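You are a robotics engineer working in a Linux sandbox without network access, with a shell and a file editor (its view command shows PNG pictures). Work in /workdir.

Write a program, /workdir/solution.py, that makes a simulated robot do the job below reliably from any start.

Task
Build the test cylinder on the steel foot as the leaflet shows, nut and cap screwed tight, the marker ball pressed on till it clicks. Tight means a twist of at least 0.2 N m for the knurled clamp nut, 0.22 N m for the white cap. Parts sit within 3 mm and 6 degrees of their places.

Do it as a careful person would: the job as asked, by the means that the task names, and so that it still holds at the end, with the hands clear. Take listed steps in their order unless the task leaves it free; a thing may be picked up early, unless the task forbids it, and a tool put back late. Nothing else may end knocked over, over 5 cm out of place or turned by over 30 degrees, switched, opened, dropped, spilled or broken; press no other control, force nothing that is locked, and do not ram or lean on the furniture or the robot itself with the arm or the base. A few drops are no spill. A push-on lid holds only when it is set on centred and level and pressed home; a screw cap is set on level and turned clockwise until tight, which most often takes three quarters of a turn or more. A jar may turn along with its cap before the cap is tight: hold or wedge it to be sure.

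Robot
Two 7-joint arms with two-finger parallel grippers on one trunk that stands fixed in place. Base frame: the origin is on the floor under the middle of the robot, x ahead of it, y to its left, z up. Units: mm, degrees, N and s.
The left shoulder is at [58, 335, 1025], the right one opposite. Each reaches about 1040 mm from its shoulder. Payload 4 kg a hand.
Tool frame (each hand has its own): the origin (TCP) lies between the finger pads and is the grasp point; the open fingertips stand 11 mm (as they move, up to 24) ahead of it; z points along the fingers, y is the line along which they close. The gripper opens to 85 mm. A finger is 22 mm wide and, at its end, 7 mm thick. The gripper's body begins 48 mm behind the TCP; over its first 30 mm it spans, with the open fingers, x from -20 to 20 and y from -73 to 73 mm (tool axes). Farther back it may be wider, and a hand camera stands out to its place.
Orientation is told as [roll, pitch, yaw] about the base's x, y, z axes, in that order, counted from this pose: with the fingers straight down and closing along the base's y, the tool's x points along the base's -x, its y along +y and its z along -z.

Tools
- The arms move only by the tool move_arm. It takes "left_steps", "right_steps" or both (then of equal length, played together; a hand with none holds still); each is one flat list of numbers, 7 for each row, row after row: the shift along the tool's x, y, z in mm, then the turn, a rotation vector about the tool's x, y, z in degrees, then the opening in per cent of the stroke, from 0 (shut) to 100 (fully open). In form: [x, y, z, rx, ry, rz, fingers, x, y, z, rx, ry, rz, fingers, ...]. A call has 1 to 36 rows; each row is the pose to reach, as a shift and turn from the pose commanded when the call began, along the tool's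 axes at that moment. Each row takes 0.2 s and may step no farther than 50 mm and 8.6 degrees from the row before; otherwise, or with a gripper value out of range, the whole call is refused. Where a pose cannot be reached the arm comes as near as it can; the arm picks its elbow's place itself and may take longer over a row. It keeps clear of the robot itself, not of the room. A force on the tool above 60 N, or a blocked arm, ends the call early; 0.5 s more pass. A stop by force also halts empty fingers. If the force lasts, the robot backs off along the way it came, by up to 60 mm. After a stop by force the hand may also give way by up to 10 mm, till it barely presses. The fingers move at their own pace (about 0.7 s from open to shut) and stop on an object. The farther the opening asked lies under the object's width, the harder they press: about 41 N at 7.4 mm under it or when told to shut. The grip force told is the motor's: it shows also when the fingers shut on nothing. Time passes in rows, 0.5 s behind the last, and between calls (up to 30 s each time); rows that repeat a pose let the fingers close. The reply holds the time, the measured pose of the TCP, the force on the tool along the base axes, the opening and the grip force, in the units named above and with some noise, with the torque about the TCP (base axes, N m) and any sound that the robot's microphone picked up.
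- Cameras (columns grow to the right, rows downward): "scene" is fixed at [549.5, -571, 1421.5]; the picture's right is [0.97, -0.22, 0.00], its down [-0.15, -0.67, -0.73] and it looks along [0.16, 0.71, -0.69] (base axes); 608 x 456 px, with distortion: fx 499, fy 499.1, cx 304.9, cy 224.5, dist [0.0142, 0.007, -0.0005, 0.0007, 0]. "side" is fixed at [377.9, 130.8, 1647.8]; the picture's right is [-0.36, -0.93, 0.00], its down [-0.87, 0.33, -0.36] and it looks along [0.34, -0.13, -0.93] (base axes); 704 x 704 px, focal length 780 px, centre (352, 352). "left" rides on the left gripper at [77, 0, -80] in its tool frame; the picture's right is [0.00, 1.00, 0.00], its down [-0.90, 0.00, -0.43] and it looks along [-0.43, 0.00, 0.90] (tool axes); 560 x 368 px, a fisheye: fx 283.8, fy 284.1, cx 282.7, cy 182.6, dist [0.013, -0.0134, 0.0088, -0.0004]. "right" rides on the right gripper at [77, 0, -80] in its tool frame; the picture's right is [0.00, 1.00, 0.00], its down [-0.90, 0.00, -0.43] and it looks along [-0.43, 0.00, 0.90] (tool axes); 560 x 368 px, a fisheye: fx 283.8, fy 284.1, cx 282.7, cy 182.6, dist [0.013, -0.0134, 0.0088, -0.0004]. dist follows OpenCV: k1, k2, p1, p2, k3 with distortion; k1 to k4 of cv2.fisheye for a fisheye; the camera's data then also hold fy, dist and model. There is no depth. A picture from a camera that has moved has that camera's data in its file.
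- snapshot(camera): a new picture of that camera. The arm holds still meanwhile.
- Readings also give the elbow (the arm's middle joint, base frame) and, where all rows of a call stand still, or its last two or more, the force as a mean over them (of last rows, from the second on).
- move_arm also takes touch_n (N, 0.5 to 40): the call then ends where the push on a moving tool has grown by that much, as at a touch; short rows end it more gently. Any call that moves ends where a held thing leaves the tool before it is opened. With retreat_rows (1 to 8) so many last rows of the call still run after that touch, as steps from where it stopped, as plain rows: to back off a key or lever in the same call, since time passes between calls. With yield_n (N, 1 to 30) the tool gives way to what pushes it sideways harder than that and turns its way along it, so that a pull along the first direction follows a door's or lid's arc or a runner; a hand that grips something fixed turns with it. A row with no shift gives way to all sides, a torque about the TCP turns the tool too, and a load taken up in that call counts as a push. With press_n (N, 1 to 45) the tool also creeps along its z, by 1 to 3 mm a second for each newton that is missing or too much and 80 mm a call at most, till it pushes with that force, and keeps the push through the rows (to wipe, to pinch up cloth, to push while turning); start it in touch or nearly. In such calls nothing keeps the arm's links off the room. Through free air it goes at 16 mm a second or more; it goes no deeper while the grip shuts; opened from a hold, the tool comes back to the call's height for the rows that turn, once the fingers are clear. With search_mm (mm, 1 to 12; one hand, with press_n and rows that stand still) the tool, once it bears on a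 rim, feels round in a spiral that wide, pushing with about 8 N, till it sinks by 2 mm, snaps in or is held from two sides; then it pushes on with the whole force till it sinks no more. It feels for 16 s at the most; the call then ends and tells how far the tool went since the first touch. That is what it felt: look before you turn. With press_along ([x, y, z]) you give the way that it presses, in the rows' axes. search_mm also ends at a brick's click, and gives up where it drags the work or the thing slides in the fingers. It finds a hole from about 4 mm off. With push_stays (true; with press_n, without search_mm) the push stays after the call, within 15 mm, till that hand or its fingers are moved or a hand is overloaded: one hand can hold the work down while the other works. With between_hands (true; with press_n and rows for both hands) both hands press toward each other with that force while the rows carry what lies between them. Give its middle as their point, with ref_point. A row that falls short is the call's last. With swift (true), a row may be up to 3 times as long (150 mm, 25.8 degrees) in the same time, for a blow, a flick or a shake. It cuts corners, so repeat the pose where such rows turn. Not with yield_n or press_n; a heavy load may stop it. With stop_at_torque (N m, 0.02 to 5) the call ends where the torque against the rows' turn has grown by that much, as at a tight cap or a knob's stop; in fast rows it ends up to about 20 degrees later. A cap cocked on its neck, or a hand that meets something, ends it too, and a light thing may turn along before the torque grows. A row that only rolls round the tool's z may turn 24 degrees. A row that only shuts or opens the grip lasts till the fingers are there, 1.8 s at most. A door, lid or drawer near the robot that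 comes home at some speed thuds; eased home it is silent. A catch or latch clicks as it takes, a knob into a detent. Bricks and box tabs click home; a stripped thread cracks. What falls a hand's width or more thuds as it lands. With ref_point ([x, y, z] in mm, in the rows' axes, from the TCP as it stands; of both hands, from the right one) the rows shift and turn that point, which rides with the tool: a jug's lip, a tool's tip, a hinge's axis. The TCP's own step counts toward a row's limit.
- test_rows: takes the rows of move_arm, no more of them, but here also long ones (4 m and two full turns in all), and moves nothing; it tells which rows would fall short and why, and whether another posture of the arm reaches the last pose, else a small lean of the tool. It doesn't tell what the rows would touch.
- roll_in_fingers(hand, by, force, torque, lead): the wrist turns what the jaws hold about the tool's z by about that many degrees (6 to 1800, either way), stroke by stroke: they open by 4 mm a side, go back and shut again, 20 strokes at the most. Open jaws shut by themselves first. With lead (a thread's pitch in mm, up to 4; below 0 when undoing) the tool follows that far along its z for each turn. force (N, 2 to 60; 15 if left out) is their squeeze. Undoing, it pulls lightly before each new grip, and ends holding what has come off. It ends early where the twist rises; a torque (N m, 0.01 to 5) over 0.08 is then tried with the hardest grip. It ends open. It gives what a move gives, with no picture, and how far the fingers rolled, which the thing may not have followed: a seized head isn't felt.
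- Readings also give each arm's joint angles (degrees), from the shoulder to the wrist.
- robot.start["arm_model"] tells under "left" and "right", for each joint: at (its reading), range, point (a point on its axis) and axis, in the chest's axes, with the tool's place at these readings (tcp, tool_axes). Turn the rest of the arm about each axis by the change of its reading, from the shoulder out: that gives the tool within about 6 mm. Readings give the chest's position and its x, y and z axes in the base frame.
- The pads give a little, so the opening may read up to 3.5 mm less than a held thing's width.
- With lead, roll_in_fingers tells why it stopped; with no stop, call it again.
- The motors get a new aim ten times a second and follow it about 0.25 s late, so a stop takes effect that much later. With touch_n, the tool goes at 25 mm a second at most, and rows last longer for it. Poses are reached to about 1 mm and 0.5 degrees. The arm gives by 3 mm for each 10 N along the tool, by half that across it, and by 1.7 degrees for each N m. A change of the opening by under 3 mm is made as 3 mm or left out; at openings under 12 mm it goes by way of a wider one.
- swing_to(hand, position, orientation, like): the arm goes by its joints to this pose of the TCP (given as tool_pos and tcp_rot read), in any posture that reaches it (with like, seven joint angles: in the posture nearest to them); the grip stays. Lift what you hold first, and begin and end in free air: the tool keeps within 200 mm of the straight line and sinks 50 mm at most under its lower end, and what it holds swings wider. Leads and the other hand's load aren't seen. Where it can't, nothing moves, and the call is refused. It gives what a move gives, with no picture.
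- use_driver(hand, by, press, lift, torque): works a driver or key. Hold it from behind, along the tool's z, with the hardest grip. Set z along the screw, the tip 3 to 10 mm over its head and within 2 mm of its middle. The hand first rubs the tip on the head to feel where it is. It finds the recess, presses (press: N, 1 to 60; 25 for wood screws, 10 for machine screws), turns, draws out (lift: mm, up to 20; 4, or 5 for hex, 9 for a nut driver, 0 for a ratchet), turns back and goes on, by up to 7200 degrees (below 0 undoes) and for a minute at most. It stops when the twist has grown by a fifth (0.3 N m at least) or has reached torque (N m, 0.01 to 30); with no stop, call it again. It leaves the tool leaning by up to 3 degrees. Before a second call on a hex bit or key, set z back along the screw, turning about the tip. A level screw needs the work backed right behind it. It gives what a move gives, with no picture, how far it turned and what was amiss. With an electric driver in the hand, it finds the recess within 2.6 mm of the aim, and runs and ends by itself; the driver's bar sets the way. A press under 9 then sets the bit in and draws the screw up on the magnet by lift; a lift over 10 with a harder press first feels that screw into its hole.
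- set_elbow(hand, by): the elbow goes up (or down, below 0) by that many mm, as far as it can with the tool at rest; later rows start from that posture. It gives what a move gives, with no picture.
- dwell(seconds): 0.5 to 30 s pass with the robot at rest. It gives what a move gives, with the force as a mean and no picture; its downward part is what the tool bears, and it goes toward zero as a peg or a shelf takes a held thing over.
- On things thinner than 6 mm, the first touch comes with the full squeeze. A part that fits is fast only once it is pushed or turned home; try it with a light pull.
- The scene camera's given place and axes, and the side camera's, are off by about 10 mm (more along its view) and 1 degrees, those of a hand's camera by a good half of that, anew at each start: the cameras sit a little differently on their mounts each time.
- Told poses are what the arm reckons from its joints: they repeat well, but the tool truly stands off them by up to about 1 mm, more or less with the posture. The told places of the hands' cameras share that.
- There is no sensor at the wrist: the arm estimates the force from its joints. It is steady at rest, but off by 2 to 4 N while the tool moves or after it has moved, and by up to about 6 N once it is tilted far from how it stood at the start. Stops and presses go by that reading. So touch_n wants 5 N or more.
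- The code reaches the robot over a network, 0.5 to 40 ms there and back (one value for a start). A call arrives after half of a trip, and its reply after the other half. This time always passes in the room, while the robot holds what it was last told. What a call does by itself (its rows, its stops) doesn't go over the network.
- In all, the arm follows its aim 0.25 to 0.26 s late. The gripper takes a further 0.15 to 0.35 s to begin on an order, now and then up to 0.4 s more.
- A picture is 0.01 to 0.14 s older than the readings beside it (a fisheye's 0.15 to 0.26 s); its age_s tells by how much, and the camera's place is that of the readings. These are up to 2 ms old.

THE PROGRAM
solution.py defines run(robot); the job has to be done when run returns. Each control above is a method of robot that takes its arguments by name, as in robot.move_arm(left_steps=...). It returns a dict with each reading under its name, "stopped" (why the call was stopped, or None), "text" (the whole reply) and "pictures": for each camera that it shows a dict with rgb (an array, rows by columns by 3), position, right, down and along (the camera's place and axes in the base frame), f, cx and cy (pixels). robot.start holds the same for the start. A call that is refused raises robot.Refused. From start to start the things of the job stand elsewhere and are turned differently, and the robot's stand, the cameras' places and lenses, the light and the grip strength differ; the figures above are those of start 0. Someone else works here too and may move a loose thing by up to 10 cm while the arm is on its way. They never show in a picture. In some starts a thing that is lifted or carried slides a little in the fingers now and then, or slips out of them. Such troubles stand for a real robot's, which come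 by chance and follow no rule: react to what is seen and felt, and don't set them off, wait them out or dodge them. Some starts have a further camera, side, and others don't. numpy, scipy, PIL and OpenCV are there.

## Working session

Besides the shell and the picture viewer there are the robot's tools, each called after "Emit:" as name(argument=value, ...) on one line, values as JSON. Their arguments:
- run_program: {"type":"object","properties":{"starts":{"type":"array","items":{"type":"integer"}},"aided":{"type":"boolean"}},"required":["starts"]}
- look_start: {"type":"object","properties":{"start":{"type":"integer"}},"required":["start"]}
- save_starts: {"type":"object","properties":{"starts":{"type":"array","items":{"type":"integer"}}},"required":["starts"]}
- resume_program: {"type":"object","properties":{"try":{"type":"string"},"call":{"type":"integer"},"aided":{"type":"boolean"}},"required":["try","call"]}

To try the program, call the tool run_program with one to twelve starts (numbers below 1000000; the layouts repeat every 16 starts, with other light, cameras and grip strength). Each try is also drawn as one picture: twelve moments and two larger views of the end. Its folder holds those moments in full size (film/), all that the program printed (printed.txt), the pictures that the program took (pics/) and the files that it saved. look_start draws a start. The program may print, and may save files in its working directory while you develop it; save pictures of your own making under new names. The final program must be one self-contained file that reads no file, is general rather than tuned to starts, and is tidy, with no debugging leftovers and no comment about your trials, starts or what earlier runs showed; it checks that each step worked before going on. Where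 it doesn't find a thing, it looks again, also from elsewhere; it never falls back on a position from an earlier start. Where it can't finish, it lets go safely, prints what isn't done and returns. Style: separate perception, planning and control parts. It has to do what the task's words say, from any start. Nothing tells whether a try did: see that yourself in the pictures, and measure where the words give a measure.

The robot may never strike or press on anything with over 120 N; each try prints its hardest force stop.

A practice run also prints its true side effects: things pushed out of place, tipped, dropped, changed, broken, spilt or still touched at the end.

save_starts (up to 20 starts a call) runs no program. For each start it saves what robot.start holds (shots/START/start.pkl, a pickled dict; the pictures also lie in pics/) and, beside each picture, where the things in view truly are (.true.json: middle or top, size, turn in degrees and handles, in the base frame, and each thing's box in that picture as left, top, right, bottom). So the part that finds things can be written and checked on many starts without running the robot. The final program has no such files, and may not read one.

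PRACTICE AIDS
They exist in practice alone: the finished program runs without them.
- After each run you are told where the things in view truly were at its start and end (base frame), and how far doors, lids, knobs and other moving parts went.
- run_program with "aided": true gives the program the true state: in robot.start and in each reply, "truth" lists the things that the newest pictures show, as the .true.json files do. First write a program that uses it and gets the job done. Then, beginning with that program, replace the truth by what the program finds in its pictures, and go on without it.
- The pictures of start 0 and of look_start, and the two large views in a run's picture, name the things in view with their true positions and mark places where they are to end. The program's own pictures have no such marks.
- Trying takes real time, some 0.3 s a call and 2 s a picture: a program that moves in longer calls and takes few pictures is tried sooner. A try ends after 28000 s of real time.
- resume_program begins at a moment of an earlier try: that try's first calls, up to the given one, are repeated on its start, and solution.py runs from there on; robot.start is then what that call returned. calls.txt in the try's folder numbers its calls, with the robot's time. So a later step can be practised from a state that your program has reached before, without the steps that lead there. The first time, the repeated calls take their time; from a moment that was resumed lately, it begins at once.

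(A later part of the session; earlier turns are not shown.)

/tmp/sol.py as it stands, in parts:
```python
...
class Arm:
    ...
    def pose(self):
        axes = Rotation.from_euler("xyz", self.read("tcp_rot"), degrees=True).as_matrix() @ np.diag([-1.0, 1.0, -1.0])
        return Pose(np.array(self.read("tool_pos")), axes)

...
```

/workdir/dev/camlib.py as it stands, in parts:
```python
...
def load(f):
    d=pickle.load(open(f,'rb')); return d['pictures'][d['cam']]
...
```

```bash
cd /workdir; head -75 runs/010_start0/log.txt | cut -c1-330
```

```text
>build
>survey
  #1 t=2.0  | l n7 [-64.8  -8.   34.5   0.    0.    0.  100. ] p[600.0,240.5,959.7] r[0.0,0.0,0.0] F[-0.6,0.9,-0.5] T[-0.24,-0.11,0.29] w85.2 g0.1 q[-18  50 -62  70  43  83 142] | r n7 [-164.8  -90.7  139.     0.     0.    -0.   100. ] p[600.6,-239.9,960.1] r[0.0,0.0,-0.2] F[0.8,0.5,-0.2] T[-0.08,0.18,0.02] w85.2 g0.1 q[ -8  41 
  #2 snapshot left
  #3 snapshot right
  #4 t=5.3  | l n13 [ -0.   -0.2  -0.1   0.    0.  -90.  100. ] p[599.9,240.5,960.8] r[0.0,-0.1,89.8] F[-0.5,-1.0,-0.2] T[0.04,0.04,0.21] w85.2 g0.1 q[-12  42 -42  70  28  77  61] | r n13 [  0.4  -0.1   0.1   0.    0.   89.9 100. ] p[599.8,-240.0,960.4] r[0.1,-0.2,-90.1] F[0.8,1.1,-0.9] T[-0.22,0.16,-0.07] w85.2 g0.2 q[  2  37 -
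  #5 snapshot left
  #6 snapshot right
  #7 t=8.8  | l n14 [  0.  -60.    0.1   7.8   7.9 -89.8 100. ] p[660.3,240.1,960.1] r[0.0,10.0,-179.9] F[-2.3,1.7,0.3] T[-0.51,-0.24,0.1] w85.2 g0.1 q[ -1  39 -19  70  16  64 -19] | r n14 [  0.1  60.    0.1  -7.8   7.9  89.7 100. ] p[659.5,-240.1,960.0] r[0.0,10.1,179.9] F[0.9,0.1,-0.6] T[-0.11,0.09,0.07] w85.2 g0.0 q[14 37  9 
  #8 snapshot left
  #9 snapshot right
  #10 t=11.1  | l n8 [-52.8 -80.   11.   -4.7  34.9   9.  100. ] p[609.8,320.2,940.3] r[0.0,45.0,170.0] F[0.2,1.0,1.9] T[-0.11,0.09,0.23] w85.2 g0.1 q[-19  23 -17 123  25  -9 -11] | r n8 [-52.5  80.   11.    4.7  34.9  -9.  100. ] p[610.2,-320.0,939.8] r[0.0,44.8,-169.9] F[1.3,0.1,0.1] T[-0.2,0.16,-0.08] w85.2 g0.1 q[-27  25 -29
  #11 snapshot left
  #12 snapshot right
  #13 t=13.0  | l n6 [ 44.2 182.   44.4 -14.1   0.   14.1 100. ] p[639.9,129.5,940.2] r[-0.2,44.9,149.8] F[-1.1,2.8,1.2] T[-0.45,-0.17,0.23] w85.2 g0.0 q[ -4  30 -23 111  26  -2  -8] | r n6 [  44.3 -181.9   44.1   14.1    0.1  -14.1  100. ] p[640.2,-129.1,939.9] r[0.0,44.9,-149.8] F[1.6,0.4,1.0] T[-0.13,0.29,-0.09] w85.2 g0.1 q[
  #14 snapshot left
  #15 snapshot right
  #16 t=14.8  | l n5 [ 62.9 -75.    6.6  21.2   0.  -21.3 100. ] p[720.1,170.6,979.8] r[-0.1,45.2,179.8] F[0.4,2.7,2.2] T[-0.41,0.0,-0.12] w85.2 g0.0 q[ 35  32  23  96   9  11 -28] | r n5 [ 62.8  75.1   6.2 -21.2   0.   21.3 100. ] p[720.1,-170.2,980.3] r[-0.3,45.2,179.7] F[1.4,1.0,0.4] T[-0.23,0.19,-0.15] w85.2 g0.1 q[ 42  34  
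  #17 snapshot left
  #18 snapshot right
  #19 t=18.2  | l n13 [-167.7 -364.4 -302.2   14.4  -19.7  -20.6  100. ] p[387.0,534.9,1074.6] r[0.1,24.9,-154.8] F[0.6,1.6,-0.7] T[-0.26,-0.08,0.27] w85.2 g0.2 q[ 14 -10  42 113   6  49   1] | r n13 [-165.9  365.3 -300.9  -14.5  -19.7   20.5  100. ] p[389.0,-535.6,1074.8] r[-0.2,25.0,154.9] F[1.0,1.3,-0.6] T[-0.32,0.11,-0.17] w
    survey 7.5s table 739.62 [('steel foot', [648.2, 148.4, 816.1]), ('brass weight', [729.3, 8.4, 747.1]), ('white spacer', [658.8, 62.7, 749.6]), ('red damper', [756.7, 98.3, 746.6]), ('blue logger', [630.6, -39.2, 749.6]), ('black spacer', [594.3, 46.5, 747.1]), ('brass weight', [743.1, -107.4, 747.1]), ('knurled clamp nut', 
>mount brass weight
>pick brass weight
>approach brass weight
  #20 t=30.2  | l n18 [-15.7 616.8 223.8 -20.7  19.4  29.6  65.9] p[721.0,9.7,864.5] r[0.3,44.9,169.4] F[-0.5,1.9,2.3] T[-0.35,0.0,0.28] w56.4 g0.1 q[ 45  48  23  90  20   2 -45] ["left joints allow a turn about the tool's z of: [270.0, -220.0]"]
  #21 snapshot left
    observe 0.1s brass:[728.3   8.7 747.1] err[-0.7  1.7  0.1]
  #22 t=31.7  | l n4 [-45.4  -0.4  44.1   0.    0.    0.1  65.9] p[720.4,10.6,801.8] r[0.3,44.9,169.4] F[-0.2,1.6,1.9] T[-0.19,-0.03,0.08] w56.4 g0.1 q[ 47  56  26  91  17  -5 -47] ["left joints allow a turn about the tool's z of: [360.0, -330.0]"]
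  #23 snapshot left
    observe 0.1s brass:[728.1   7.6 747.1] err[-0.9  0.6  0.1]
  #24 t=33.9 {'touch_n': 8.0} | l n8 [-25.6   1.2  25.5   0.    0.    0.1  65.9] p[720.0,8.7,766.0] r[0.3,45.0,169.5] F[0.5,1.7,3.0] T[-0.17,0.14,0.26] w56.4 g0.0 q[ 48  60  28  90  15  -8 -47] ["left joints allow a turn about the tool's z of: [350.0, -310.0]"]
  #25 t=35.6  | l n1 [0. 0. 0. 0. 0. 0. 0.] p[719.9,9.0,765.8] r[-0.4,44.9,168.7] F[0.2,2.4,1.7] T[-0.33,-0.15,0.02] w37.2 g40.6 q[ 48  60  28  90  15  -8 -47] ["left joints allow a turn about the tool's z of: [350.0, -310.0]"]
  #26 t=36.7  | l n2 [ 42.4   0.1 -42.4   0.    0.    0.    0. ] p[720.1,9.7,825.6] r[-0.4,44.9,168.6] F[-1.5,2.1,0.0] T[-0.25,-0.09,0.04] w37.2 g40.7 q[ 47  53  25  90  17  -2 -45] ["left joints allow a turn about the tool's z of: [360.0, -240.0]"]
>line_up brass weight
  #27 t=40.0  | l n12 [ -61.  -163.5 -220.9  -15.3    0.    15.2    0. ] p[555.1,207.0,939.2] r[0.2,45.0,147.7] F[-0.2,3.2,-0.3] T[-0.46,-0.21,0.14] w37.2 g40.8 q[-27  24 -36 127  51 -10 -23] ["left joints allow a turn about the tool's z of: [220.0, -290.0]"]
  #28 snapshot left
    hold_in d[-0.1  0.1 -0. ] a0.0 [562.  202.5 920.5] err[-1.   0.5 -0.5]
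    observe 0.1s steel:[647.8 148.5 816.1] err[-0.2  0.5 -0.9]
  #29 t=41.7  | l n5 [71.5 -0.3 71.9  0.2 -0.1  0.2  0. ] p[641.0,153.2,938.6] r[-0.2,44.8,147.4] F[-1.8,2.2,-1.6] T[-0.41,-0.44,0.05] w37.2 g40.5 q[-14  32 -32 111  47  -1 -22] ["left joints allow a turn about the tool's z of: [240.0, -290.0]"]
  #30 t=42.8  | l n3 [-8.4  0.2  8.5  0.   0.   0.   0. ] p[640.8,153.0,926.8] r[-0.2,44.9,147.3] F[-1.4,1.7,-0.2] T[-0.34,-0.17,0.15] w37.2 g40.6 q[-11  33 -28 112  46  -4 -22] ["left joints allow a turn about the tool's z of: [240.0, -290.0]"]
  #31 snapshot left
    hold_in d[0.2 0.3 0.2] a0.0 [647.7 148.1 908.1] err[-1.3  0.1 -0.9]
    sight_past [-1.4  0.2  0. ] [646.4 148.8 816.1] err[-1.6  0.8 -0.9]
>lower brass weight 
  #32 t=43.7  | l n1 [-1.1  0.2 -1.1  0.   0.   0.   0. ] p[640.1,153.0,926.5] r[-0.3,44.9,147.3] F[-1.0,2.0,-0.8] T[-0.38,-0.34,0.31] w37.2 g40.4 q[-11  32 -28 112  46  -4 -22] ["left joints allow a turn about the tool's z of: [240.0, -290.0]"]
  #33 t=50.1 {'touch_n': 7.0} | l n29 [-101.2    0.6  101.4    0.     0.     0.     0. ] p[641.0,153.6,792.0] r[-0.3,45.0,147.3] F[-0.7,2.1,3.4] T[-0.29,-0.04,0.38] w37.2 g40.2 q[  7  47  -2 116  33 -29 -11] STOP<stopped in row 29 (left hand): the force on the tool changed by as much as was asked; the commanded pose now lies on 
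>release
  #34 t=51.3  | l n1 [ 0.   0.   0.   0.   0.   0.  63.5] p[640.0,153.6,791.9] r[-0.3,45.0,147.3] F[0.0,1.9,3.0] T[-0.28,0.0,0.22] w53.6 g0.1 q[  7  47  -2 116  33 -29 -11] ["left joints allow a turn about the tool's z of: [300.0, -330.0]"]
  #35 t=53.8  | l n6 [ 110.8   -0.8 -111.1    0.     0.     0.    63.5] p[639.7,152.5,947.9] r[-0.2,45.0,147.3] F[-0.3,2.6,0.5] T[-0.56,-0.05,0.09] w53.6 g0.0 q[-16  32 -35 110  49   1 -24] ["left joints allow a turn about the tool's z of: [320.0, -360.0]"]
>inspect brass weight  
  #36 t=55.7  | l n3 [-57.7  -0.  -37.   -0.2   0.1  -0.2  63.5] p[583.5,189.0,933.4] r[-0.2,45.0,147.3] F[0.4,2.1,1.6] T[-0.32,0.04,-0.01] w53.6 g0.0 q[-19  26 -30 122  49  -9 -22] ["left joints allow a turn about the tool's z of: [230.0, -290.0]"]
  #37 snapshot left
    observe 0.1s steel:[647.2 149.2 816.1] err[-0.8  1.2 -0.9]
    find_on_foot 0.1s over seat 2.2 [646.9 149.6 775.3] err[-1.1  0.6  2.3]
>mount white spacer
>pick white spacer
>approach white spacer
  #38 t=59.7  | l n12 [ 41.2  72.1 136.7  32.3  -0.  -32.3  54.1] p[650.6,61.4,866.1] r[-0.3,45.2,-167.1] F[0.3,2.4,1.6] T[-0.36,0.15,-0.01] w45.6 g0.1 q[ 69  52  48  97   2  13 -59] ["left joints allow a turn about the tool's z of: [290.0, -180.0]"]
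  #39 snapshot left
    observe 0.1s steel:[647.4 149.3 816.1] err[-0.6  1.3 -0.9] white:[659.3  62.7 749.6] err[-0.7  0.7 -0.4]
  #40 t=61.2  | l n4 [-45.3   0.4  45.2  -0.   -0.1  -0.1  54.1] p[650.7,61.3,802.1] r[-0.2,45.2,-167.1] F[0.1,2.1,1.7] T[-0.24,0.03,0.18] w45.6 g0.0 q[ 68  60  47  98  -1   7 -61] ["left joints allow a turn about the tool's z of: [300.0, -180.0]"]
  #41 snapshot left
    observe 0.1s steel:[647.1 148.4 816.1] err[-0.9  0.4 -0.9] white:[659.   61.2 749.6] err[-1.  -0.8 -0.4]
  #42 t=63.5 {'touch_n': 8.0} | l n8 [-26.    1.6  24.9  -0.   -0.1  -0.1  54.1] p[650.3,58.9,766.2] r[-0.2,45.2,-167.1] F[-0.3,3.4,2.5] T[-0.53,0.03,0.15] w45.6 g0.0 q[ 68  64  46  98  -2   4 -63] ["left joints allow a turn about the tool's z of: [310.0, -180.0]"]
  #43 t=64.8  | l n1 [0. 0. 0. 0. 0. 0. 0.] p[650.3,58.9,766.1] r[-0.2,45.2,-167.1] F[-0.3,3.5,2.5] T[-0.54,0.03,0.14] w28.0 g41.1 q[ 68  64  46  98  -2   4 -63] ["left joints allow a turn about the tool's z of: [310.0, -180.0]"]
  #44 t=65.8  | l n2 [ 42.5  -0.  -42.4   0.    0.    0.    0. ] p[650.6,58.8,826.3] r[-0.3,45.1,-167.1] F[-0.7,2.3,-0.2] T[-0.28,-0.32,0.02] w28.0 g40.9 q[ 68  57  47  98   0  10 -60] ["left joints allow a turn about the tool's z of: [300.0, -180.0]"]
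>line_up white spacer
  #45 t=69.7  | l n13 [  37.6 -166.6 -121.9  -32.4   -0.    32.2    0. ] p[554.8,208.0,939.1] r[0.0,45.1,147.3] F[-1.1,1.8,0.5] T[-0.44,-0.24,0.15] w28.0 g40.9 q[-17  21 -22 127  65 -15 -38] ["left joints allow a turn about the tool's z of: [230.0, -290.0]"]
  #46 snapshot left
    hold_in d[-0.2  0.1 -0.2] a0.0 [562.1 203.2 922.6] err[-0.9  0.2 -0.4]
    observe 0.1s steel:[647.5 149.  816.1] err[-0.5  1.  -0.9]
  #47 t=71.5  | l n5 [71.5 -0.5 71.6  0.1  0.2  0.1  0. ] p[640.0,153.9,939.1] r[0.0,45.1,147.3] F[-2.2,2.3,1.9] T[-0.31,-0.12,0.24] w28.0 g40.8 q[-13  32 -30 111  69  -3 -45] ["left joints allow a turn about the tool's z of: [240.0, -290.0]"]
  #48 t=72.7  | l n3 [-8.5  0.   8.5  0.1  0.   0.   0. ] p[640.8,154.4,927.1] r[0.0,45.1,147.3] F[-1.0,2.2,2.2] T[-0.39,0.09,0.07] w28.0 g40.7 q[ -8  31 -22 112  66  -7 -42] ["left joints allow a turn about the tool's z of: [240.0, -290.0]"]
  #49 snapshot left
```

View /workdir/runs/010_start0/film.png

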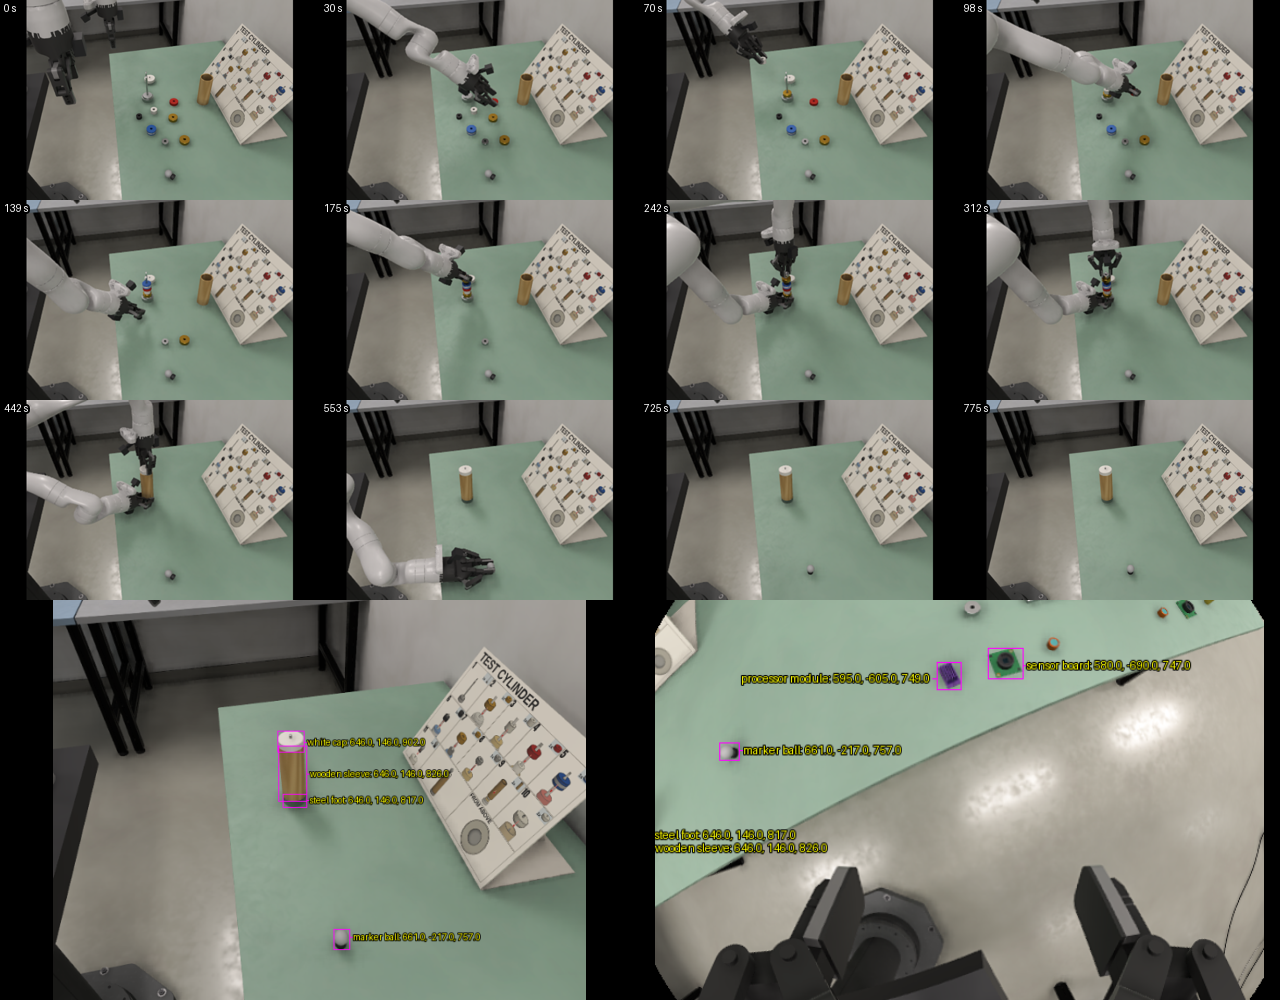

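```bash
cd /workdir; cat > dev/lg.py <<'EOF'
"""lg.py run_dir from to [fields]   compact log view. fields letters: d(rows) p r F T w g q"""
import sys,re,glob
d=glob.glob(f'/workdir/runs/{sys.argv[1]}')[0]; a,b=int(sys.argv[2]),int(sys.argv[3]); keep=sys.argv[4] if len(sys.argv)>4 else 'pFw'
n=0
for l in open(d+'/log.txt'):
    m=re.match(r'  #(\d+)',l)
    if m: n=int(m[1])
    if not a<=n<=b: continue
    if 'snapshot' in l: print(f'#{n}s',end=''); continue
    l=re.sub(r'"(left|right) joints allow[^"]*",? ?','',l).replace('[]','').rstrip()
    if m:
        if 'd' not in keep: l=re.sub(r' n\d+ \[[^\]]*\]','',l)
        for k in 'prFTq':
            if k not in keep: l=re.sub(rf' {k}\[[^\]]*\]','',l)
        for k in 'wg':
            if k not in keep: l=re.sub(rf' {k}-?[\d.]+','',l)
        l=re.sub(r'STOP<stopped in (row \d+).*as was asked.*?>',r'TOUCH \1',l).replace("{'touch_n': ",'{')
        l=re.sub(r'; the commanded pose[^>]*','',l)
    print(re.sub(r'\[ +','[',re.sub(' +',' ',l.strip()))[:330])
EOF
grep -n '^[<>]' runs/010_start0/log.txt | grep -n -i 'ball\|tighten' | head; grep -A3 '>line_up marker' runs/010_start0/log.txt | cut -c1-60 | head -3;  grep -B3 'TROUBLE' runs/010_start4/log.txt | cut -c1-60 | head -5
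```

```text
53:256:>tighten knurled clamp nut
75:390:>tighten white cap
83:459:>mount marker ball
84:460:>pick marker ball
85:461:>approach marker ball
86:471:>line_up marker ball
87:480:>lower marker ball 
93:493:>mount marker ball
94:494:>pick marker ball
95:495:>approach marker ball
>line_up marker ball
  #304 t=540.9  | r n18 [ 276.3  155.  -145.3  -37.8   33.5 
  #305 snapshot right
>lower brass weight 
  #124 t=170.6  | r n4 [67.9 -1.6 68.3 -0.2 -0.4  0.1  0. ] 
  #125 t=171.3 {'touch_n': 7.0} | r n24 [ 16.9  -1.9 116.9  
<lower TROUBLE it met nothing where it should have come to r
<mount TROUBLE it met nothing where it should have come to r
```

```bash
cd /workdir; python3 dev/lg.py 010_start0 296 326 prFw; echo ======; python3 dev/lg.py 010_start4 112 126 prFw
```

```text
#296sobserve 0.0s steel:[646.5 143.5 816.1] err[0.5 -2.5 -0.9] MOVED
find_on_foot 0.0s over seat -1.5 [646.6 143.6 900.1] err[0.6 -2.4 -1.9]
>mount marker ball
>pick marker ball
>approach marker ball
#297 t=530.4 | r p[652.2,-228.3,866.2] r[-0.1,-0.1,-45.5] F[-0.4,-0.3,-0.6] w42.8
#298sobserve 0.0s marker:[654.7 -233. 751.4] err[-0.3 -2. -0.6]
#299 t=531.8 | r p[650.6,-229.8,801.6] r[-0.2,-0.1,-45.6] F[0.5,-1.0,1.0] w42.8
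#300sobserve 0.0s marker:[655.2 -232.9 751.4] err[0.2 -1.9 -0.6]
#301 t=534.0 {8.0} | r p[652.1,-229.2,766.1] r[0.2,0.2,-44.1] F[0.4,0.2,0.6] w42.8
#302 t=535.9 | r p[652.0,-229.2,766.2] r[0.2,0.2,-44.1] F[0.5,0.2,0.6] w24.8
#303 t=536.8 | r p[651.7,-229.1,826.3] r[0.1,0.2,-44.1] F[1.1,-0.4,-1.4] w24.8
>line_up marker ball
#304 t=540.9 | r p[560.5,73.7,971.7] r[0.3,45.1,-140.3] F[2.6,-0.1,0.1] w24.8
#305shold_in d[-0.8 0.9 -0.7] a0.0 [565.7 76.7 957.7] err[0.7 -2.3 -1.3]
observe 0.0s steel:[646.6 143.7 816.1] err[0.6 -2.3 -0.9]
#306 t=543.2 | r p[635.6,135.5,961.3] r[-0.4,82.0,-141.3] F[4.0,-0.2,1.4] w24.8
#307 t=544.3 | r p[635.6,136.6,950.1] r[-0.9,82.0,-141.7] F[2.6,0.0,0.9] w24.8
#308shold_in d[-0.4 0.1 -0.3] a0.0 [646.1 143.9 942.1] err[1.1 -2.1 -1.9]
>lower marker ball
#309 t=545.1 | r p[636.4,136.4,949.9] r[2.1,82.3,-138.7] F[3.9,0.8,1.0] w24.8
#310 t=546.9 {17.0} | r p[637.0,136.0,933.2] r[1.8,83.3,-139.1] F[2.2,-0.6,14.0] w24.8
<lower TROUBLE it met nothing where it should have come to rest
<mount TROUBLE it met nothing where it should have come to rest
>let_go
#311 t=547.8 | r p[637.2,136.7,965.6] r[-1.0,82.3,-141.7] F[3.6,1.4,1.3] w24.8
>set_down
#312 t=551.0 | r p[646.3,-219.0,810.1] r[1.5,82.2,177.2] F[3.0,1.1,0.7] w24.8
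#313 t=553.2 {7.0} | r p[647.2,-218.3,780.7] r[0.7,81.9,176.6] F[2.8,-0.4,2.8] w24.8 TOUCH row 9
>release
#314 t=554.4 | r p[647.2,-218.2,780.9] r[1.0,82.0,177.0] F[2.7,1.0,2.1] w41.2
#315 t=555.7 | r p[646.7,-218.0,880.3] r[1.5,82.2,177.4] F[3.1,0.0,0.6] w41.2
>mount marker ball
>pick marker ball
>approach marker ball
#316 t=558.1 | r p[650.5,-221.7,871.5] r[-0.1,45.1,-169.1] F[2.5,0.4,0.6] w44.4
#317sobserve 0.0s marker:[660.6 -219.5 757.1] err[-0.4 -2.5 0.1]
#318 t=559.6 | r p[650.9,-221.6,807.7] r[-0.1,45.1,-169.1] F[1.4,0.2,0.4] w44.4
#319sobserve 0.0s
#320 t=560.8 | r p[650.8,-221.3,872.0] r[-0.1,45.1,-169.1] F[2.0,1.0,0.5] w44.4
#321 t=563.0 | r p[602.0,-230.6,974.9] r[0.0,19.9,-169.4] F[0.3,0.5,-0.6] w85.2
#322sobserve 0.1s steel:[646.1 144.8 816.1] err[0.1 -1.2 -0.9] marker:[579.9 -678.7 751.4] err[-81.1 -461.7 -5.6] MOVED
#323 t=566.6 | r p[584.3,-586.6,888.7] r[0.1,4.3,114.9] F[0.3,0.6,0.3] w43.2 ['right hand out of reach, approached as far as the arm can: row 12 (row 12: joint 7 at its end (1 is at the shoulder); short by 33.0 mm and 7.0 degrees)', ]
#324 t=568.4 | r p[524.8,-647.6,1105.4] r[-0.2,25.2,146.1] F[0.5,0.9,-0.3] w43.2
#325 t=582.0 swing_to{'hand': 'right', 'position': [524.8896757085874, -647.3381702305799, 1105.22], 'orientation': [-0.05991915015489656, 25.060038156881664, 146.18063092430626], 'like': [-33.848794302211154, 40, 0, 90, 0, 20, 0]} | r n0 p[524.9,-647.4,1105.2] r[0.0,25.1,146.1] F[0.7,-0.5,-0.2] w43.2
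#326 t=584.5 | r p[579.8,-683.0,865.9] r[0.2,-0.2,94.1] F[0.2,-0.7,-0.3] w43.2
======
#112 t=157.9 | r p[772.1,-228.8,865.1] r[-0.1,44.8,-171.9] F[0.6,0.3,1.0] w57.1
#113sobserve 0.0s brass:[782.7 -228.3 747.1] err[0.7 -1.3 0.1]
#114 t=159.3 | r p[773.6,-230.0,801.0] r[-0.1,44.8,-171.4] F[0.5,0.3,-1.0] w57.1
#115sobserve 0.0s brass:[782.7 -228.7 747.1] err[0.7 -1.7 0.1]
#116 t=161.5 {8.0} | r p[774.3,-229.8,765.1] r[-0.1,44.9,-171.4] F[1.2,0.4,-0.4] w57.1
#117 t=163.3 | r p[774.0,-229.7,765.0] r[-0.2,44.8,-171.5] F[1.3,0.4,-0.4] w38.0
#118 t=164.2 | r p[773.8,-229.7,825.1] r[-0.1,44.7,-171.5] F[1.0,0.6,-1.2] w38.0
>line_up brass weight
#119 t=168.1 | r p[484.3,97.8,937.7] r[0.0,44.8,-134.8] F[-0.9,0.1,-2.0] w38.0
#120shold_in d[-0.6 1.3 -0.6] a0.0 [490.8 102.5 919.8] err[0.8 -1.5 -0.2]
observe 0.0s steel:[561.5 176.3 816.1] err[0.5 -0.7 -0.9]
#121 t=168.9 | r p[484.5,98.5,937.3] r[-0.3,45.2,-134.6] F[0.8,0.2,-2.6] w38.0 ['right hand out of reach, approached as far as the arm can: row 1 (row 1: joint 1 at its end (1 is at the shoulder); short by 20.0 mm and 0.0 degrees)', ]
#122 t=169.8 | r p[489.1,101.4,937.3] r[-0.3,45.2,-134.5] F[-0.4,0.7,-1.5] w38.0 ['right hand out of reach, approached as far as the arm can: row 2 (row 2: joint 1 at its end (1 is at the shoulder); short by 7.0 mm and 0.0 degrees)', ]
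#123shold_in d[0. -0.1 0. ] a0.0 [495.5 106.4 919.5] err[0.5 -1.6 -0.5]
sight_past [0.1 0. 0. ] [561.6 176.3 816.1] err[0.6 -0.7 -0.9]
>lower brass weight
#124 t=170.6 | r p[490.5,102.1,937.1] r[-0.3,45.2,-134.5] F[1.5,-0.1,-1.1] w38.0 ['right hand out of reach, approached as far as the arm can: row 1 (row 1: joint 1 at its end (1 is at the shoulder); short by 23.0 mm and 0.0 degrees)', ]
#125 t=171.3 {7.0} | r p[493.1,101.5,936.4] r[-0.3,45.2,-134.5] F[1.3,0.8,-2.3] w38.0 ['right hand out of reach, approached as far as the arm can: row 1 (row 1: joint 1 at its end (1 is at the shoulder); short by 3.0 mm and 0.0 degrees)', ]
<lower TROUBLE it met nothing where it should have come to rest
<mount TROUBLE it met nothing where it should have come to rest
>let_go
>set_down
#126 t=174.8 | r p[770.3,-218.9,810.1] r[-0.2,44.8,-171.4] F[1.2,-0.2,-2.4] w38.0
```

```bash
cd /workdir; python3 dev/lg.py 010_start4 104 122 pq | cut -c1-110; python3 - <<'EOF'
import pickle,numpy as np
s=pickle.load(open('/workdir/shots/4/start.pkl','rb'))
for h in ('left','right'):
    print(h)
    for k,v in s['arm_model'][h].items(): print('  ',k,v)
print(s['chest position'],s['chest axes'])
EOF
grep -h -o "out of reach[^]]*" runs/010*/log.txt | sed 's/[0-9.]* mm.*//; s/row [0-9]*//g' | sort | uniq -c
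```

```text
#104shold_in d[-0.3 0.2 -0.2] a0.0 [559.5 177.8 908.1] err[-1.5 0.8 -0.9]
sight_past [-0.1 0.4 0. ] [560.2 177.8 816.1] err[-0.8 0.8 -0.9]
>lower black spacer
#105 t=143.4 | l p[556.1,184.9,927.2] q[6 27 15 118 -81 46 128]
#106 t=147.1 {7.0} | l p[555.4,185.1,861.2] q[4 36 13 121 -94 45 144] TOUCH row 15
>release
#107 t=148.2 | l p[555.4,185.1,861.2] q[4 36 13 121 -94 45 144]
#108 t=149.3 | l p[555.4,185.6,950.0] q[6 24 15 117 -77 46 122]
>inspect black spacer
#109 t=150.4 | l p[517.3,239.2,933.6] q[-2 23 17 123 -76 51 133]
#110sobserve 0.0s steel:[560.2 177.5 816.1] err[-0.8 0.5 -0.9]
find_on_foot 0.1s over seat 0.5 [560.3 177.7 842.6] err[-0.7 0.7 0.6]
>mount brass weight
>pick brass weight
>approach brass weight
>park left
#111 t=154.1 | l p[389.7,535.4,1074.9] q[-24 -6 11 113 -4 49 11]
#112 t=157.9 | r p[772.1,-228.8,865.1] q[154 -60 123 96 112 36 -82]
#113sobserve 0.0s brass:[782.7 -228.3 747.1] err[0.7 -1.3 0.1]
#114 t=159.3 | r p[773.6,-230.0,801.0] q[154 -67 124 96 125 38 -90]
#115sobserve 0.0s brass:[782.7 -228.7 747.1] err[0.7 -1.7 0.1]
#116 t=161.5 {8.0} | r p[774.3,-229.8,765.1] q[154 -72 125 96 131 39 -93]
#117 t=163.3 | r p[774.0,-229.7,765.0] q[154 -72 125 96 131 39 -93]
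#118 t=164.2 | r p[773.8,-229.7,825.1] q[154 -64 124 96 120 37 -87]
>line_up brass weight
#119 t=168.1 | r p[484.3,97.8,937.7] q[175 -63 92 116 111 62 -80]
#120shold_in d[-0.6 1.3 -0.6] a0.0 [490.8 102.5 919.8] err[0.8 -1.5 -0.2]
observe 0.0s steel:[561.5 176.3 816.1] err[0.5 -0.7 -0.9]
#121 t=168.9 | r p[484.5,98.5,937.3] q[175 -64 91 116 112 62 -80] ['right hand out of reach, approached as far
#122 t=169.8 | r p[489.1,101.4,937.3] q[175 -64 91 116 112 62 -79] ['right hand out of reach, approached as fa
left
   at [-10.35, 32.12, -48.7, 79.55, 24.04, 78.98, 141.56]
   range [[-175.0, 175.0], [-126.0, 126.0], [-175.0, 175.0], [2.0, 145.0], [-175.0, 175.0], [-117.0, 117.0], [-175.0, 175.0]]
   point [[60.0, 330.0, -128.4], [59.0, 335.3, 0.0], [167.9, 361.6, 178.2], [274.7, 376.9, 358.9], [431.6, 244.7, 321.6], [512.9, 179.9, 301.3], [512.8, 179.9, 133.8]]
   axis [[0.0, 0.0, -1.0], [-0.1796, 0.9837, 0.0], [0.523, 0.0955, 0.847], [0.5074, 0.7636, -0.3994], [0.7684, -0.6107, -0.1914], [0.6223, 0.7828, 0.0005], [0.0, 0.0006, -1.0]]
   slides [False, False, False, False, False, False, False]
   tcp [512.8, 179.9, -8.2]
   tool_axes [[-1.0, 0.0008, 0.0], [0.0008, 1.0, 0.0006], [0.0, 0.0006, -1.0]]
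right
   at [-26.43, 31.95, -65.18, 83.52, 29.02, 82.76, 141.01]
   range [[-175.0, 175.0], [-126.0, 126.0], [-175.0, 175.0], [2.0, 145.0], [-175.0, 175.0], [-117.0, 117.0], [-175.0, 175.0]]
   point [[60.0, -330.0, -128.4], [57.6, -334.8, 0.0], [154.5, -390.1, 178.5], [251.0, -435.1, 360.1], [408.6, -300.5, 337.1], [490.3, -234.3, 323.8], [490.4, -234.2, 156.4]]
   axis [[0.0, 0.0, 1.0], [0.4451, 0.8955, 0.0], [-0.4739, 0.2356, -0.8485], [-0.5028, 0.7186, 0.4804], [-0.7717, -0.6235, 0.125], [-0.6286, 0.7778, -0.0011], [-0.0015, 0.0002, 1.0]]
   slides [False, False, False, False, False, False, False]
   tcp [490.6, -234.3, 14.3]
   tool_axes [[-1.0, 0.0008, -0.0015], [0.0008, 1.0, -0.0002], [0.0015, -0.0002, -1.0]]
[0.1, -0.0, 1024.8] [[1.0, -0.0004, 0.0], [0.0004, 1.0, 0.0], [0.0, 0.0, 1.0]]
     26 out of reach, approached as far as the arm can:  (: joint 1 at its end (1 is at the shoulder); short by 
      1 out of reach, approached as far as the arm can:  (: joint 7 at its end (1 is at the shoulder); short by 
```

```bash
cd /workdir; grep -n -A2 '>tighten\|>screw' runs/010_start1/log.txt | cut -c1-40 | head -12; python3 dev/lg.py 010_start1 140 215 pTwg | cut -c1-200
```

```text
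256:>tighten knurled clamp nut
257->park left
258-  #147 t=198.4  | l n12 [-152.6 -317
--
274:>screw knurled clamp nut
275-  #159 t=220.8  | l n7 [   0.     0.
276-  #160 t=222.3  | l n1 [0. 0. 0. 0. 
--
338:>tighten knurled clamp nut
339->hold_foot right
340-  #218 t=389.7  | r n2 [-16.9  -0.  
--
#140shold_in d[-0.2 -0.2 -0.1] a0.0 [650.5 68.8 907.6] err[-0.5 -0.2 -0.4]
sight_past [-0.7 -0.2 0. ] [650.2 67.7 816.2] err[0.2 -0.3 -0.8]
>lower knurled clamp nut
#141 t=188.6 | l p[641.6,72.4,925.9] T[0.18,0.0,-0.07] w25.7 g27.0
#142 t=190.8 {7.0} | l p[641.9,72.5,897.5] T[0.29,0.33,-0.1] w25.7 g26.9 TOUCH row 8
>release
#143 t=191.9 | l p[642.0,72.5,897.5] T[0.26,0.27,-0.04] w42.5 g0.0
#144 t=192.8 | l p[641.3,72.1,950.3] T[0.28,-0.09,0.14] w42.5 g0.1
>inspect knurled clamp nut
#145 t=193.9 | l p[582.2,98.6,934.4] T[0.16,0.26,0.11] w50.5 g0.1
#146sobserve 0.0s steel:[650.4 67.9 816.2] err[0.4 -0.1 -0.8]
find_on_foot 0.0s over seat 5.0 [650.7 67.5 877.2] err[0.7 -0.5 -2.8]
>tighten knurled clamp nut
>park left
#147 t=198.4 | l p[387.3,532.9,1075.7] T[-0.08,0.16,-0.09] w50.5 g0.1
>hold_foot right
#148 t=203.4 | r p[615.0,43.7,935.1] T[-0.1,-0.13,-0.05] w66.3 g0.2
#149sobserve 0.0s steel:[650.6 67.9 816.2] err[0.6 -0.1 -0.8]
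#150 t=204.6 | r p[631.6,54.8,881.9] T[-0.24,-0.16,-0.04] w66.3 g0.2
#151 t=205.9 | r p[632.4,55.1,803.0] T[-0.27,-0.02,0.07] w66.3 g0.0
#152 t=206.8 | r p[639.5,60.8,791.3] T[-0.19,-0.18,-0.08] w66.3 g0.0
#153 t=208.6 {8.0} | r p[639.2,59.9,761.8] T[-0.12,-0.03,0.36] w66.3 g0.1
#154 t=210.8 | r p[639.6,60.3,762.1] T[-0.14,-0.08,0.37] w52.1 g26.8
>straddle knurled clamp nut
#155 t=215.2 | l p[650.6,68.3,950.0] T[0.07,0.12,-0.05] w55.5 g0.1 | r n0 p[639.5,60.3,762.1] T[-0.15,-0.05,0.33] w52.1 g27.3
#156sobserve 0.0s steel:[650.4 67.6 816.2] err[0.4 -0.4 -0.8]
#157 t=216.3 | l p[649.6,67.8,920.7] T[0.16,0.02,0.1] w36.3 g0.1 | r n0 p[639.5,60.3,762.1] T[-0.14,-0.05,0.35] w52.1 g27.2
#158 t=217.8 {8.0} | l p[649.9,68.3,900.2] T[0.22,0.0,-0.05] w36.3 g0.0 | r n0 p[639.5,60.3,762.1] T[-0.13,-0.07,0.35] w52.1 g26.4
>screw knurled clamp nut
#159 t=220.8 | l p[650.2,68.1,900.6] T[0.14,-0.04,0.03] w36.3 g0.1 | r n0 p[639.5,60.3,762.1] T[-0.13,-0.07,0.36] w52.1 g27.1
#160 t=222.3 | l p[650.4,68.2,900.6] T[0.01,-0.05,0.01] w26.0 g26.3 | r n0 p[639.5,60.2,762.2] T[-0.16,-0.04,0.37] w52.1 g27.3
#161 t=227.3 | l p[650.6,68.1,899.7] T[-0.07,0.21,-0.03] w26.0 g27.1 | r n0 p[639.4,60.2,762.2] T[-0.12,-0.06,0.34] w52.1 g26.4
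#162 t=228.4 | l p[650.6,68.1,899.9] T[-0.05,0.19,-0.03] w35.6 g0.0 | r n0 p[639.4,60.2,762.1] T[-0.15,-0.07,0.34] w52.1 g26.1
#163 t=233.5 | l p[650.4,68.0,899.9] T[0.17,0.01,0.01] w35.6 g0.0 | r n0 p[639.5,60.3,762.1] T[-0.17,-0.06,0.38] w52.1 g26.8
#164 t=234.6 | l p[650.6,68.1,899.9] T[0.05,0.0,0.1] w26.0 g26.7 | r n0 p[639.4,60.2,762.2] T[-0.11,-0.03,0.35] w52.1 g27.4
#165 t=239.7 | l p[651.0,68.2,898.8] T[0.2,0.0,0.04] w26.0 g26.5 | r n0 p[639.4,60.2,762.1] T[-0.21,-0.04,0.33] w52.1 g26.2
#166 t=240.8 | l p[651.0,68.2,898.9] T[0.16,-0.02,0.07] w34.7 g0.1 | r n0 p[639.4,60.2,762.1] T[-0.17,-0.04,0.33] w52.1 g26.7
#167 t=245.9 | l p[650.4,68.4,898.0] T[0.07,0.04,-0.07] w34.7 g0.0 | r n0 p[639.4,60.2,762.1] T[-0.16,-0.06,0.34] w52.1 g26.4
#168 t=247.0 | l p[650.4,68.4,899.3] T[0.0,0.04,-0.07] w26.0 g26.8 | r n0 p[639.4,60.2,762.1] T[-0.17,-0.04,0.35] w52.1 g26.8
#169 t=252.0 | l p[650.2,68.0,898.0] T[0.26,-0.11,-0.11] w26.0 g27.0 | r n0 p[639.4,60.2,762.1] T[-0.12,-0.08,0.39] w52.1 g26.8
#170 t=253.1 | l p[650.2,68.4,897.5] T[0.25,-0.11,-0.1] w34.7 g0.0 | r n0 p[639.4,60.2,762.1] T[-0.17,-0.08,0.3] w52.1 g26.9
#171 t=258.2 | l p[649.8,67.3,897.6] T[-0.04,0.12,-0.02] w34.7 g0.0 | r n0 p[639.5,60.2,762.1] T[-0.17,-0.09,0.28] w52.1 g26.5
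#172 t=259.3 | l p[650.5,68.3,897.7] T[0.0,0.09,-0.03] w26.0 g26.5 | r n0 p[639.5,60.2,762.1] T[-0.15,-0.1,0.28] w52.1 g26.9
#173 t=264.3 | l p[650.6,68.1,896.7] T[-0.17,0.04,-0.02] w26.0 g26.8 | r n0 p[639.4,60.2,762.2] T[-0.14,-0.11,0.3] w52.1 g27.0
#174 t=265.4 | l p[650.7,68.1,897.0] T[-0.13,0.05,-0.01] w34.7 g0.0 | r n0 p[639.4,60.2,762.1] T[-0.16,-0.1,0.31] w52.1 g26.5
#175 t=270.5 | l p[650.2,68.2,896.5] T[0.13,-0.01,-0.06] w34.7 g0.1 | r n0 p[639.5,60.3,762.1] T[-0.17,-0.1,0.29] w52.1 g27.0
#176 t=271.6 | l p[650.4,68.3,896.3] T[0.14,-0.15,-0.05] w25.7 g26.3 | r n0 p[639.4,60.2,762.2] T[-0.19,-0.07,0.31] w52.1 g27.1
#177 t=276.7 | l p[650.5,68.4,895.1] T[0.27,0.08,0.03] w25.7 g27.2 | r n0 p[639.4,60.3,762.2] T[-0.22,-0.11,0.31] w52.1 g26.8
#178 t=277.6 | l p[650.6,68.5,895.4] T[0.09,0.21,0.09] w35.6 g0.1 | r n0 p[639.4,60.2,762.2] T[-0.19,-0.08,0.3] w52.1 g26.2
#179 t=282.6 | l p[650.3,68.2,896.0] T[0.22,0.16,-0.02] w35.6 g0.2 | r n0 p[639.5,60.3,762.2] T[-0.17,-0.08,0.32] w52.1 g26.3
#180 t=283.8 | l p[650.5,68.3,895.7] T[0.23,0.22,0.03] w25.7 g27.1 | r n0 p[639.4,60.2,762.2] T[-0.22,-0.14,0.28] w52.1 g26.4
#181 t=288.9 | l p[650.5,68.0,894.7] T[-0.06,0.1,0.03] w25.7 g26.9 | r n0 p[639.4,60.2,762.2] T[-0.11,-0.1,0.35] w52.1 g27.1
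#182 t=290.0 | l p[650.6,68.0,894.9] T[-0.09,0.1,0.05] w34.7 g0.1 | r n0 p[639.4,60.2,762.1] T[-0.19,-0.1,0.3] w52.1 g26.8
#183 t=295.0 | l p[650.0,67.8,894.8] T[0.23,0.05,-0.03] w34.7 g0.1 | r n0 p[639.5,60.2,762.1] T[-0.18,-0.08,0.33] w52.1 g27.1
#184 t=296.1 | l p[650.2,68.3,894.7] T[0.18,0.05,-0.03] w25.7 g26.8 | r n0 p[639.5,60.2,762.2] T[-0.2,-0.03,0.29] w52.1 g27.0
#185 t=301.2 | l p[650.2,68.0,893.5] T[0.3,0.34,0.11] w25.7 g26.6 | r n0 p[639.4,60.2,762.2] T[-0.21,-0.07,0.32] w52.1 g26.7
#186 t=302.3 | l p[650.3,68.0,893.7] T[0.28,0.36,0.13] w34.7 g0.1 | r n0 p[639.4,60.2,762.2] T[-0.21,-0.08,0.28] w52.1 g26.8
#187 t=307.4 | l p[650.0,68.8,893.7] T[-0.1,0.19,0.03] w34.7 g0.0 | r n0 p[639.5,60.2,762.2] T[-0.23,-0.06,0.3] w52.1 g26.2
#188 t=308.5 | l p[650.2,68.8,893.6] T[-0.04,0.06,-0.01] w25.7 g26.8 | r n0 p[639.4,60.2,762.2] T[-0.24,-0.04,0.3] w52.1 g26.5
#189 t=313.6 | l p[650.7,68.0,894.0] T[0.01,0.28,0.19] w26.0 g26.7 | r n0 p[639.5,60.1,762.2] T[-0.25,-0.06,0.05] w52.1 g26.3
#190 t=314.5 | l p[650.6,68.3,894.0] T[0.12,-0.05,0.13] w35.6 g0.0 | r n0 p[639.5,60.0,762.2] T[-0.23,0.01,0.24] w52.1 g26.9
#191 t=319.5 | l p[649.9,67.3,893.9] T[0.07,-0.11,-0.05] w35.6 g0.0 | r n0 p[639.6,60.0,762.2] T[-0.2,0.0,0.25] w52.1 g26.3
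#192 t=320.6 | l p[650.4,68.3,893.7] T[0.29,-0.26,-0.09] w26.0 g27.0 | r n0 p[639.6,60.0,762.2] T[-0.18,0.04,0.36] w52.1 g26.4
#193 t=325.8 | l p[650.1,67.8,894.0] T[0.13,-0.02,0.13] w25.7 g26.3 | r n0 p[639.5,60.0,762.2] T[-0.19,-0.17,0.07] w51.5 g26.5
#194 t=326.9 | l p[650.2,68.5,893.4] T[0.0,0.16,-0.06] w35.6 g0.0 | r n0 p[639.5,59.9,762.2] T[-0.18,-0.16,0.15] w51.5 g26.4
#195 t=331.9 | l p[650.2,67.9,893.8] T[0.28,-0.07,0.1] w35.6 g0.1 | r n0 p[639.5,59.9,762.2] T[-0.19,-0.18,0.19] w51.5 g25.7
#196 t=333.0 | l p[650.3,68.2,893.5] T[0.29,0.09,0.11] w26.0 g27.0 | r n0 p[639.5,59.9,762.2] T[-0.1,-0.24,0.27] w51.5 g25.9
#197 t=338.1 | l p[650.9,67.6,894.2] T[-0.14,0.2,0.01] w25.7 g27.2 | r n0 p[639.5,59.9,762.3] T[-0.17,-0.22,-0.04] w51.5 g26.5
#198 t=339.6 | l p[650.5,68.0,893.7] T[-0.08,0.17,0.05] w34.7 g0.1 | r n0 p[639.5,59.9,762.2] T[-0.22,-0.23,0.01] w51.5 g26.4
#199 t=344.6 | l p[650.3,68.1,893.8] T[0.06,0.09,-0.07] w34.7 g0.0 | r n0 p[639.5,59.9,762.2] T[-0.23,-0.22,0.03] w51.5 g25.9
#200 t=345.9 | l p[650.2,68.1,893.6] T[-0.01,0.26,-0.13] w25.7 g27.1 | r n0 p[639.5,59.9,762.2] T[-0.15,-0.27,0.13] w51.5 g25.9
#201 t=351.0 | l p[650.6,67.6,893.9] T[0.13,-0.05,-0.05] w25.7 g26.5 | r n0 p[639.6,60.0,762.3] T[-0.08,-0.27,-0.01] w51.5 g25.2
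#202 t=352.1 | l p[649.9,68.8,893.5] T[0.26,0.05,-0.11] w34.7 g0.1 | r n0 p[639.6,60.0,762.3] T[-0.11,-0.26,0.11] w51.5 g25.1
#203 t=357.2 | l p[650.5,67.9,894.4] T[0.15,0.1,-0.03] w34.7 g0.2 | r n0 p[639.6,60.0,762.3] T[-0.12,-0.23,0.14] w51.5 g25.7
#204 t=358.4 | l p[650.2,67.9,892.9] T[0.18,-0.01,-0.03] w25.7 g26.9 | r n0 p[639.6,60.0,762.2] T[-0.13,-0.21,0.25] w51.5 g25.1
#205 t=363.4 | l p[650.4,67.6,894.1] T[0.0,-0.19,0.08] w25.7 g27.1 | r n0 p[639.5,60.0,762.3] T[-0.2,-0.4,-0.16] w51.1 g24.7
#206 t=364.7 | l p[650.5,68.5,893.4] T[0.18,-0.04,-0.07] w34.7 g0.0 | r n0 p[639.5,60.0,762.3] T[-0.11,-0.34,-0.06] w51.1 g24.6
#207 t=369.9 | l p[650.1,68.1,893.3] T[0.12,0.1,0.08] w34.7 g0.0 | r n0 p[639.5,60.0,762.3] T[-0.07,-0.33,-0.03] w51.1 g24.7
#208 t=371.0 | l p[650.0,68.1,893.2] T[0.01,0.27,0.06] w25.7 g27.3 | r n0 p[639.6,60.0,762.3] T[-0.07,-0.42,-0.05] w51.1 g25.2
#209 t=375.9 | l p[650.5,67.5,893.9] T[-0.01,-0.05,0.17] w26.0 g25.9 | r n0 p[639.5,60.0,762.3] T[-0.12,-0.42,-0.25] w51.1 g24.2
#210 t=376.9 | l p[649.8,67.8,893.5] T[-0.29,0.01,0.02] w34.7 g0.0 | r n0 p[639.5,59.9,762.3] T[-0.19,-0.35,-0.14] w51.1 g24.7
#211 t=379.2 | l p[650.5,67.5,894.4] T[-0.01,-0.12,0.12] w34.7 g0.0 | r n0 p[639.6,59.9,762.3] T[-0.2,-0.36,-0.1] w51.1 g24.4
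<screw TROUBLE it doesn't get tight
<tighten TROUBLE it doesn't get tight
>let_go
#212 t=380.4 | l p[650.2,68.2,893.1] T[0.08,-0.21,0.1] w44.0 g0.1
#213 t=381.3 | l p[650.1,67.8,949.0] T[0.17,0.15,0.04] w44.0 g0.0
>park left
#214 t=384.9 | l p[385.9,533.9,1076.1] T[0.16,0.08,-0.03] w44.0 g0.1
#215 t=386.0 | r p[639.6,59.9,762.2] T[-0.07,-0.31,-0.09] w65.7 g0.0
```

```bash
cd /workdir; cat > dev/tw.py <<'EOF'
import sys,glob,pickle
for d in sorted(glob.glob('/workdir/runs/'+sys.argv[1])):
    print(d); last=None
    for f in sorted(glob.glob(d+'/look*.pkl')):
        L=pickle.load(open(f,'rb')); T={t['name']:t for t in L['truth'] or []}
        if 'steel foot' not in T: continue
        o=[]
        for n in ('knurled clamp nut','white cap'):
            if n in T and abs(T[n]['centre'][0]-T['steel foot']['centre'][0])<4 and abs(T[n]['centre'][1]-T['steel foot']['centre'][1])<4:
                o.append((n.split()[-1],T[n]['centre'][2],round((T['steel foot']['turn']-T[n]['turn'])%360)))
        if o and o!=last: print('  ',f[-7:-4],'foot',T['steel foot']['turn'],o)
        last=o
EOF
python3 - <<'EOF'
import pickle
L=pickle.load(open('/workdir/runs/010_start1/look146.pkl','rb')); print(L['truth'][0])
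EOF
grep -c . runs/010_start*/log.txt; for s in 0 1 3 4; do grep -o ' g[0-9.]*' runs/010_start$s/log.txt | sort -t g -k2 -n | tail -1; done
```

```text
{'name': 'steel foot', 'centre': [650.0, 68.0, 817.0], 'size': [52.0, 52.0, 153.0], 'yaw': -101.0, 'tilt': 0, 'foot_top_z': [740.0, 893.0]}
runs/010_start0/log.txt:731
runs/010_start1/log.txt:502
runs/010_start3/log.txt:1539
runs/010_start4/log.txt:401
 g41.5
 g27.7
 g45.6
 g32.6
```

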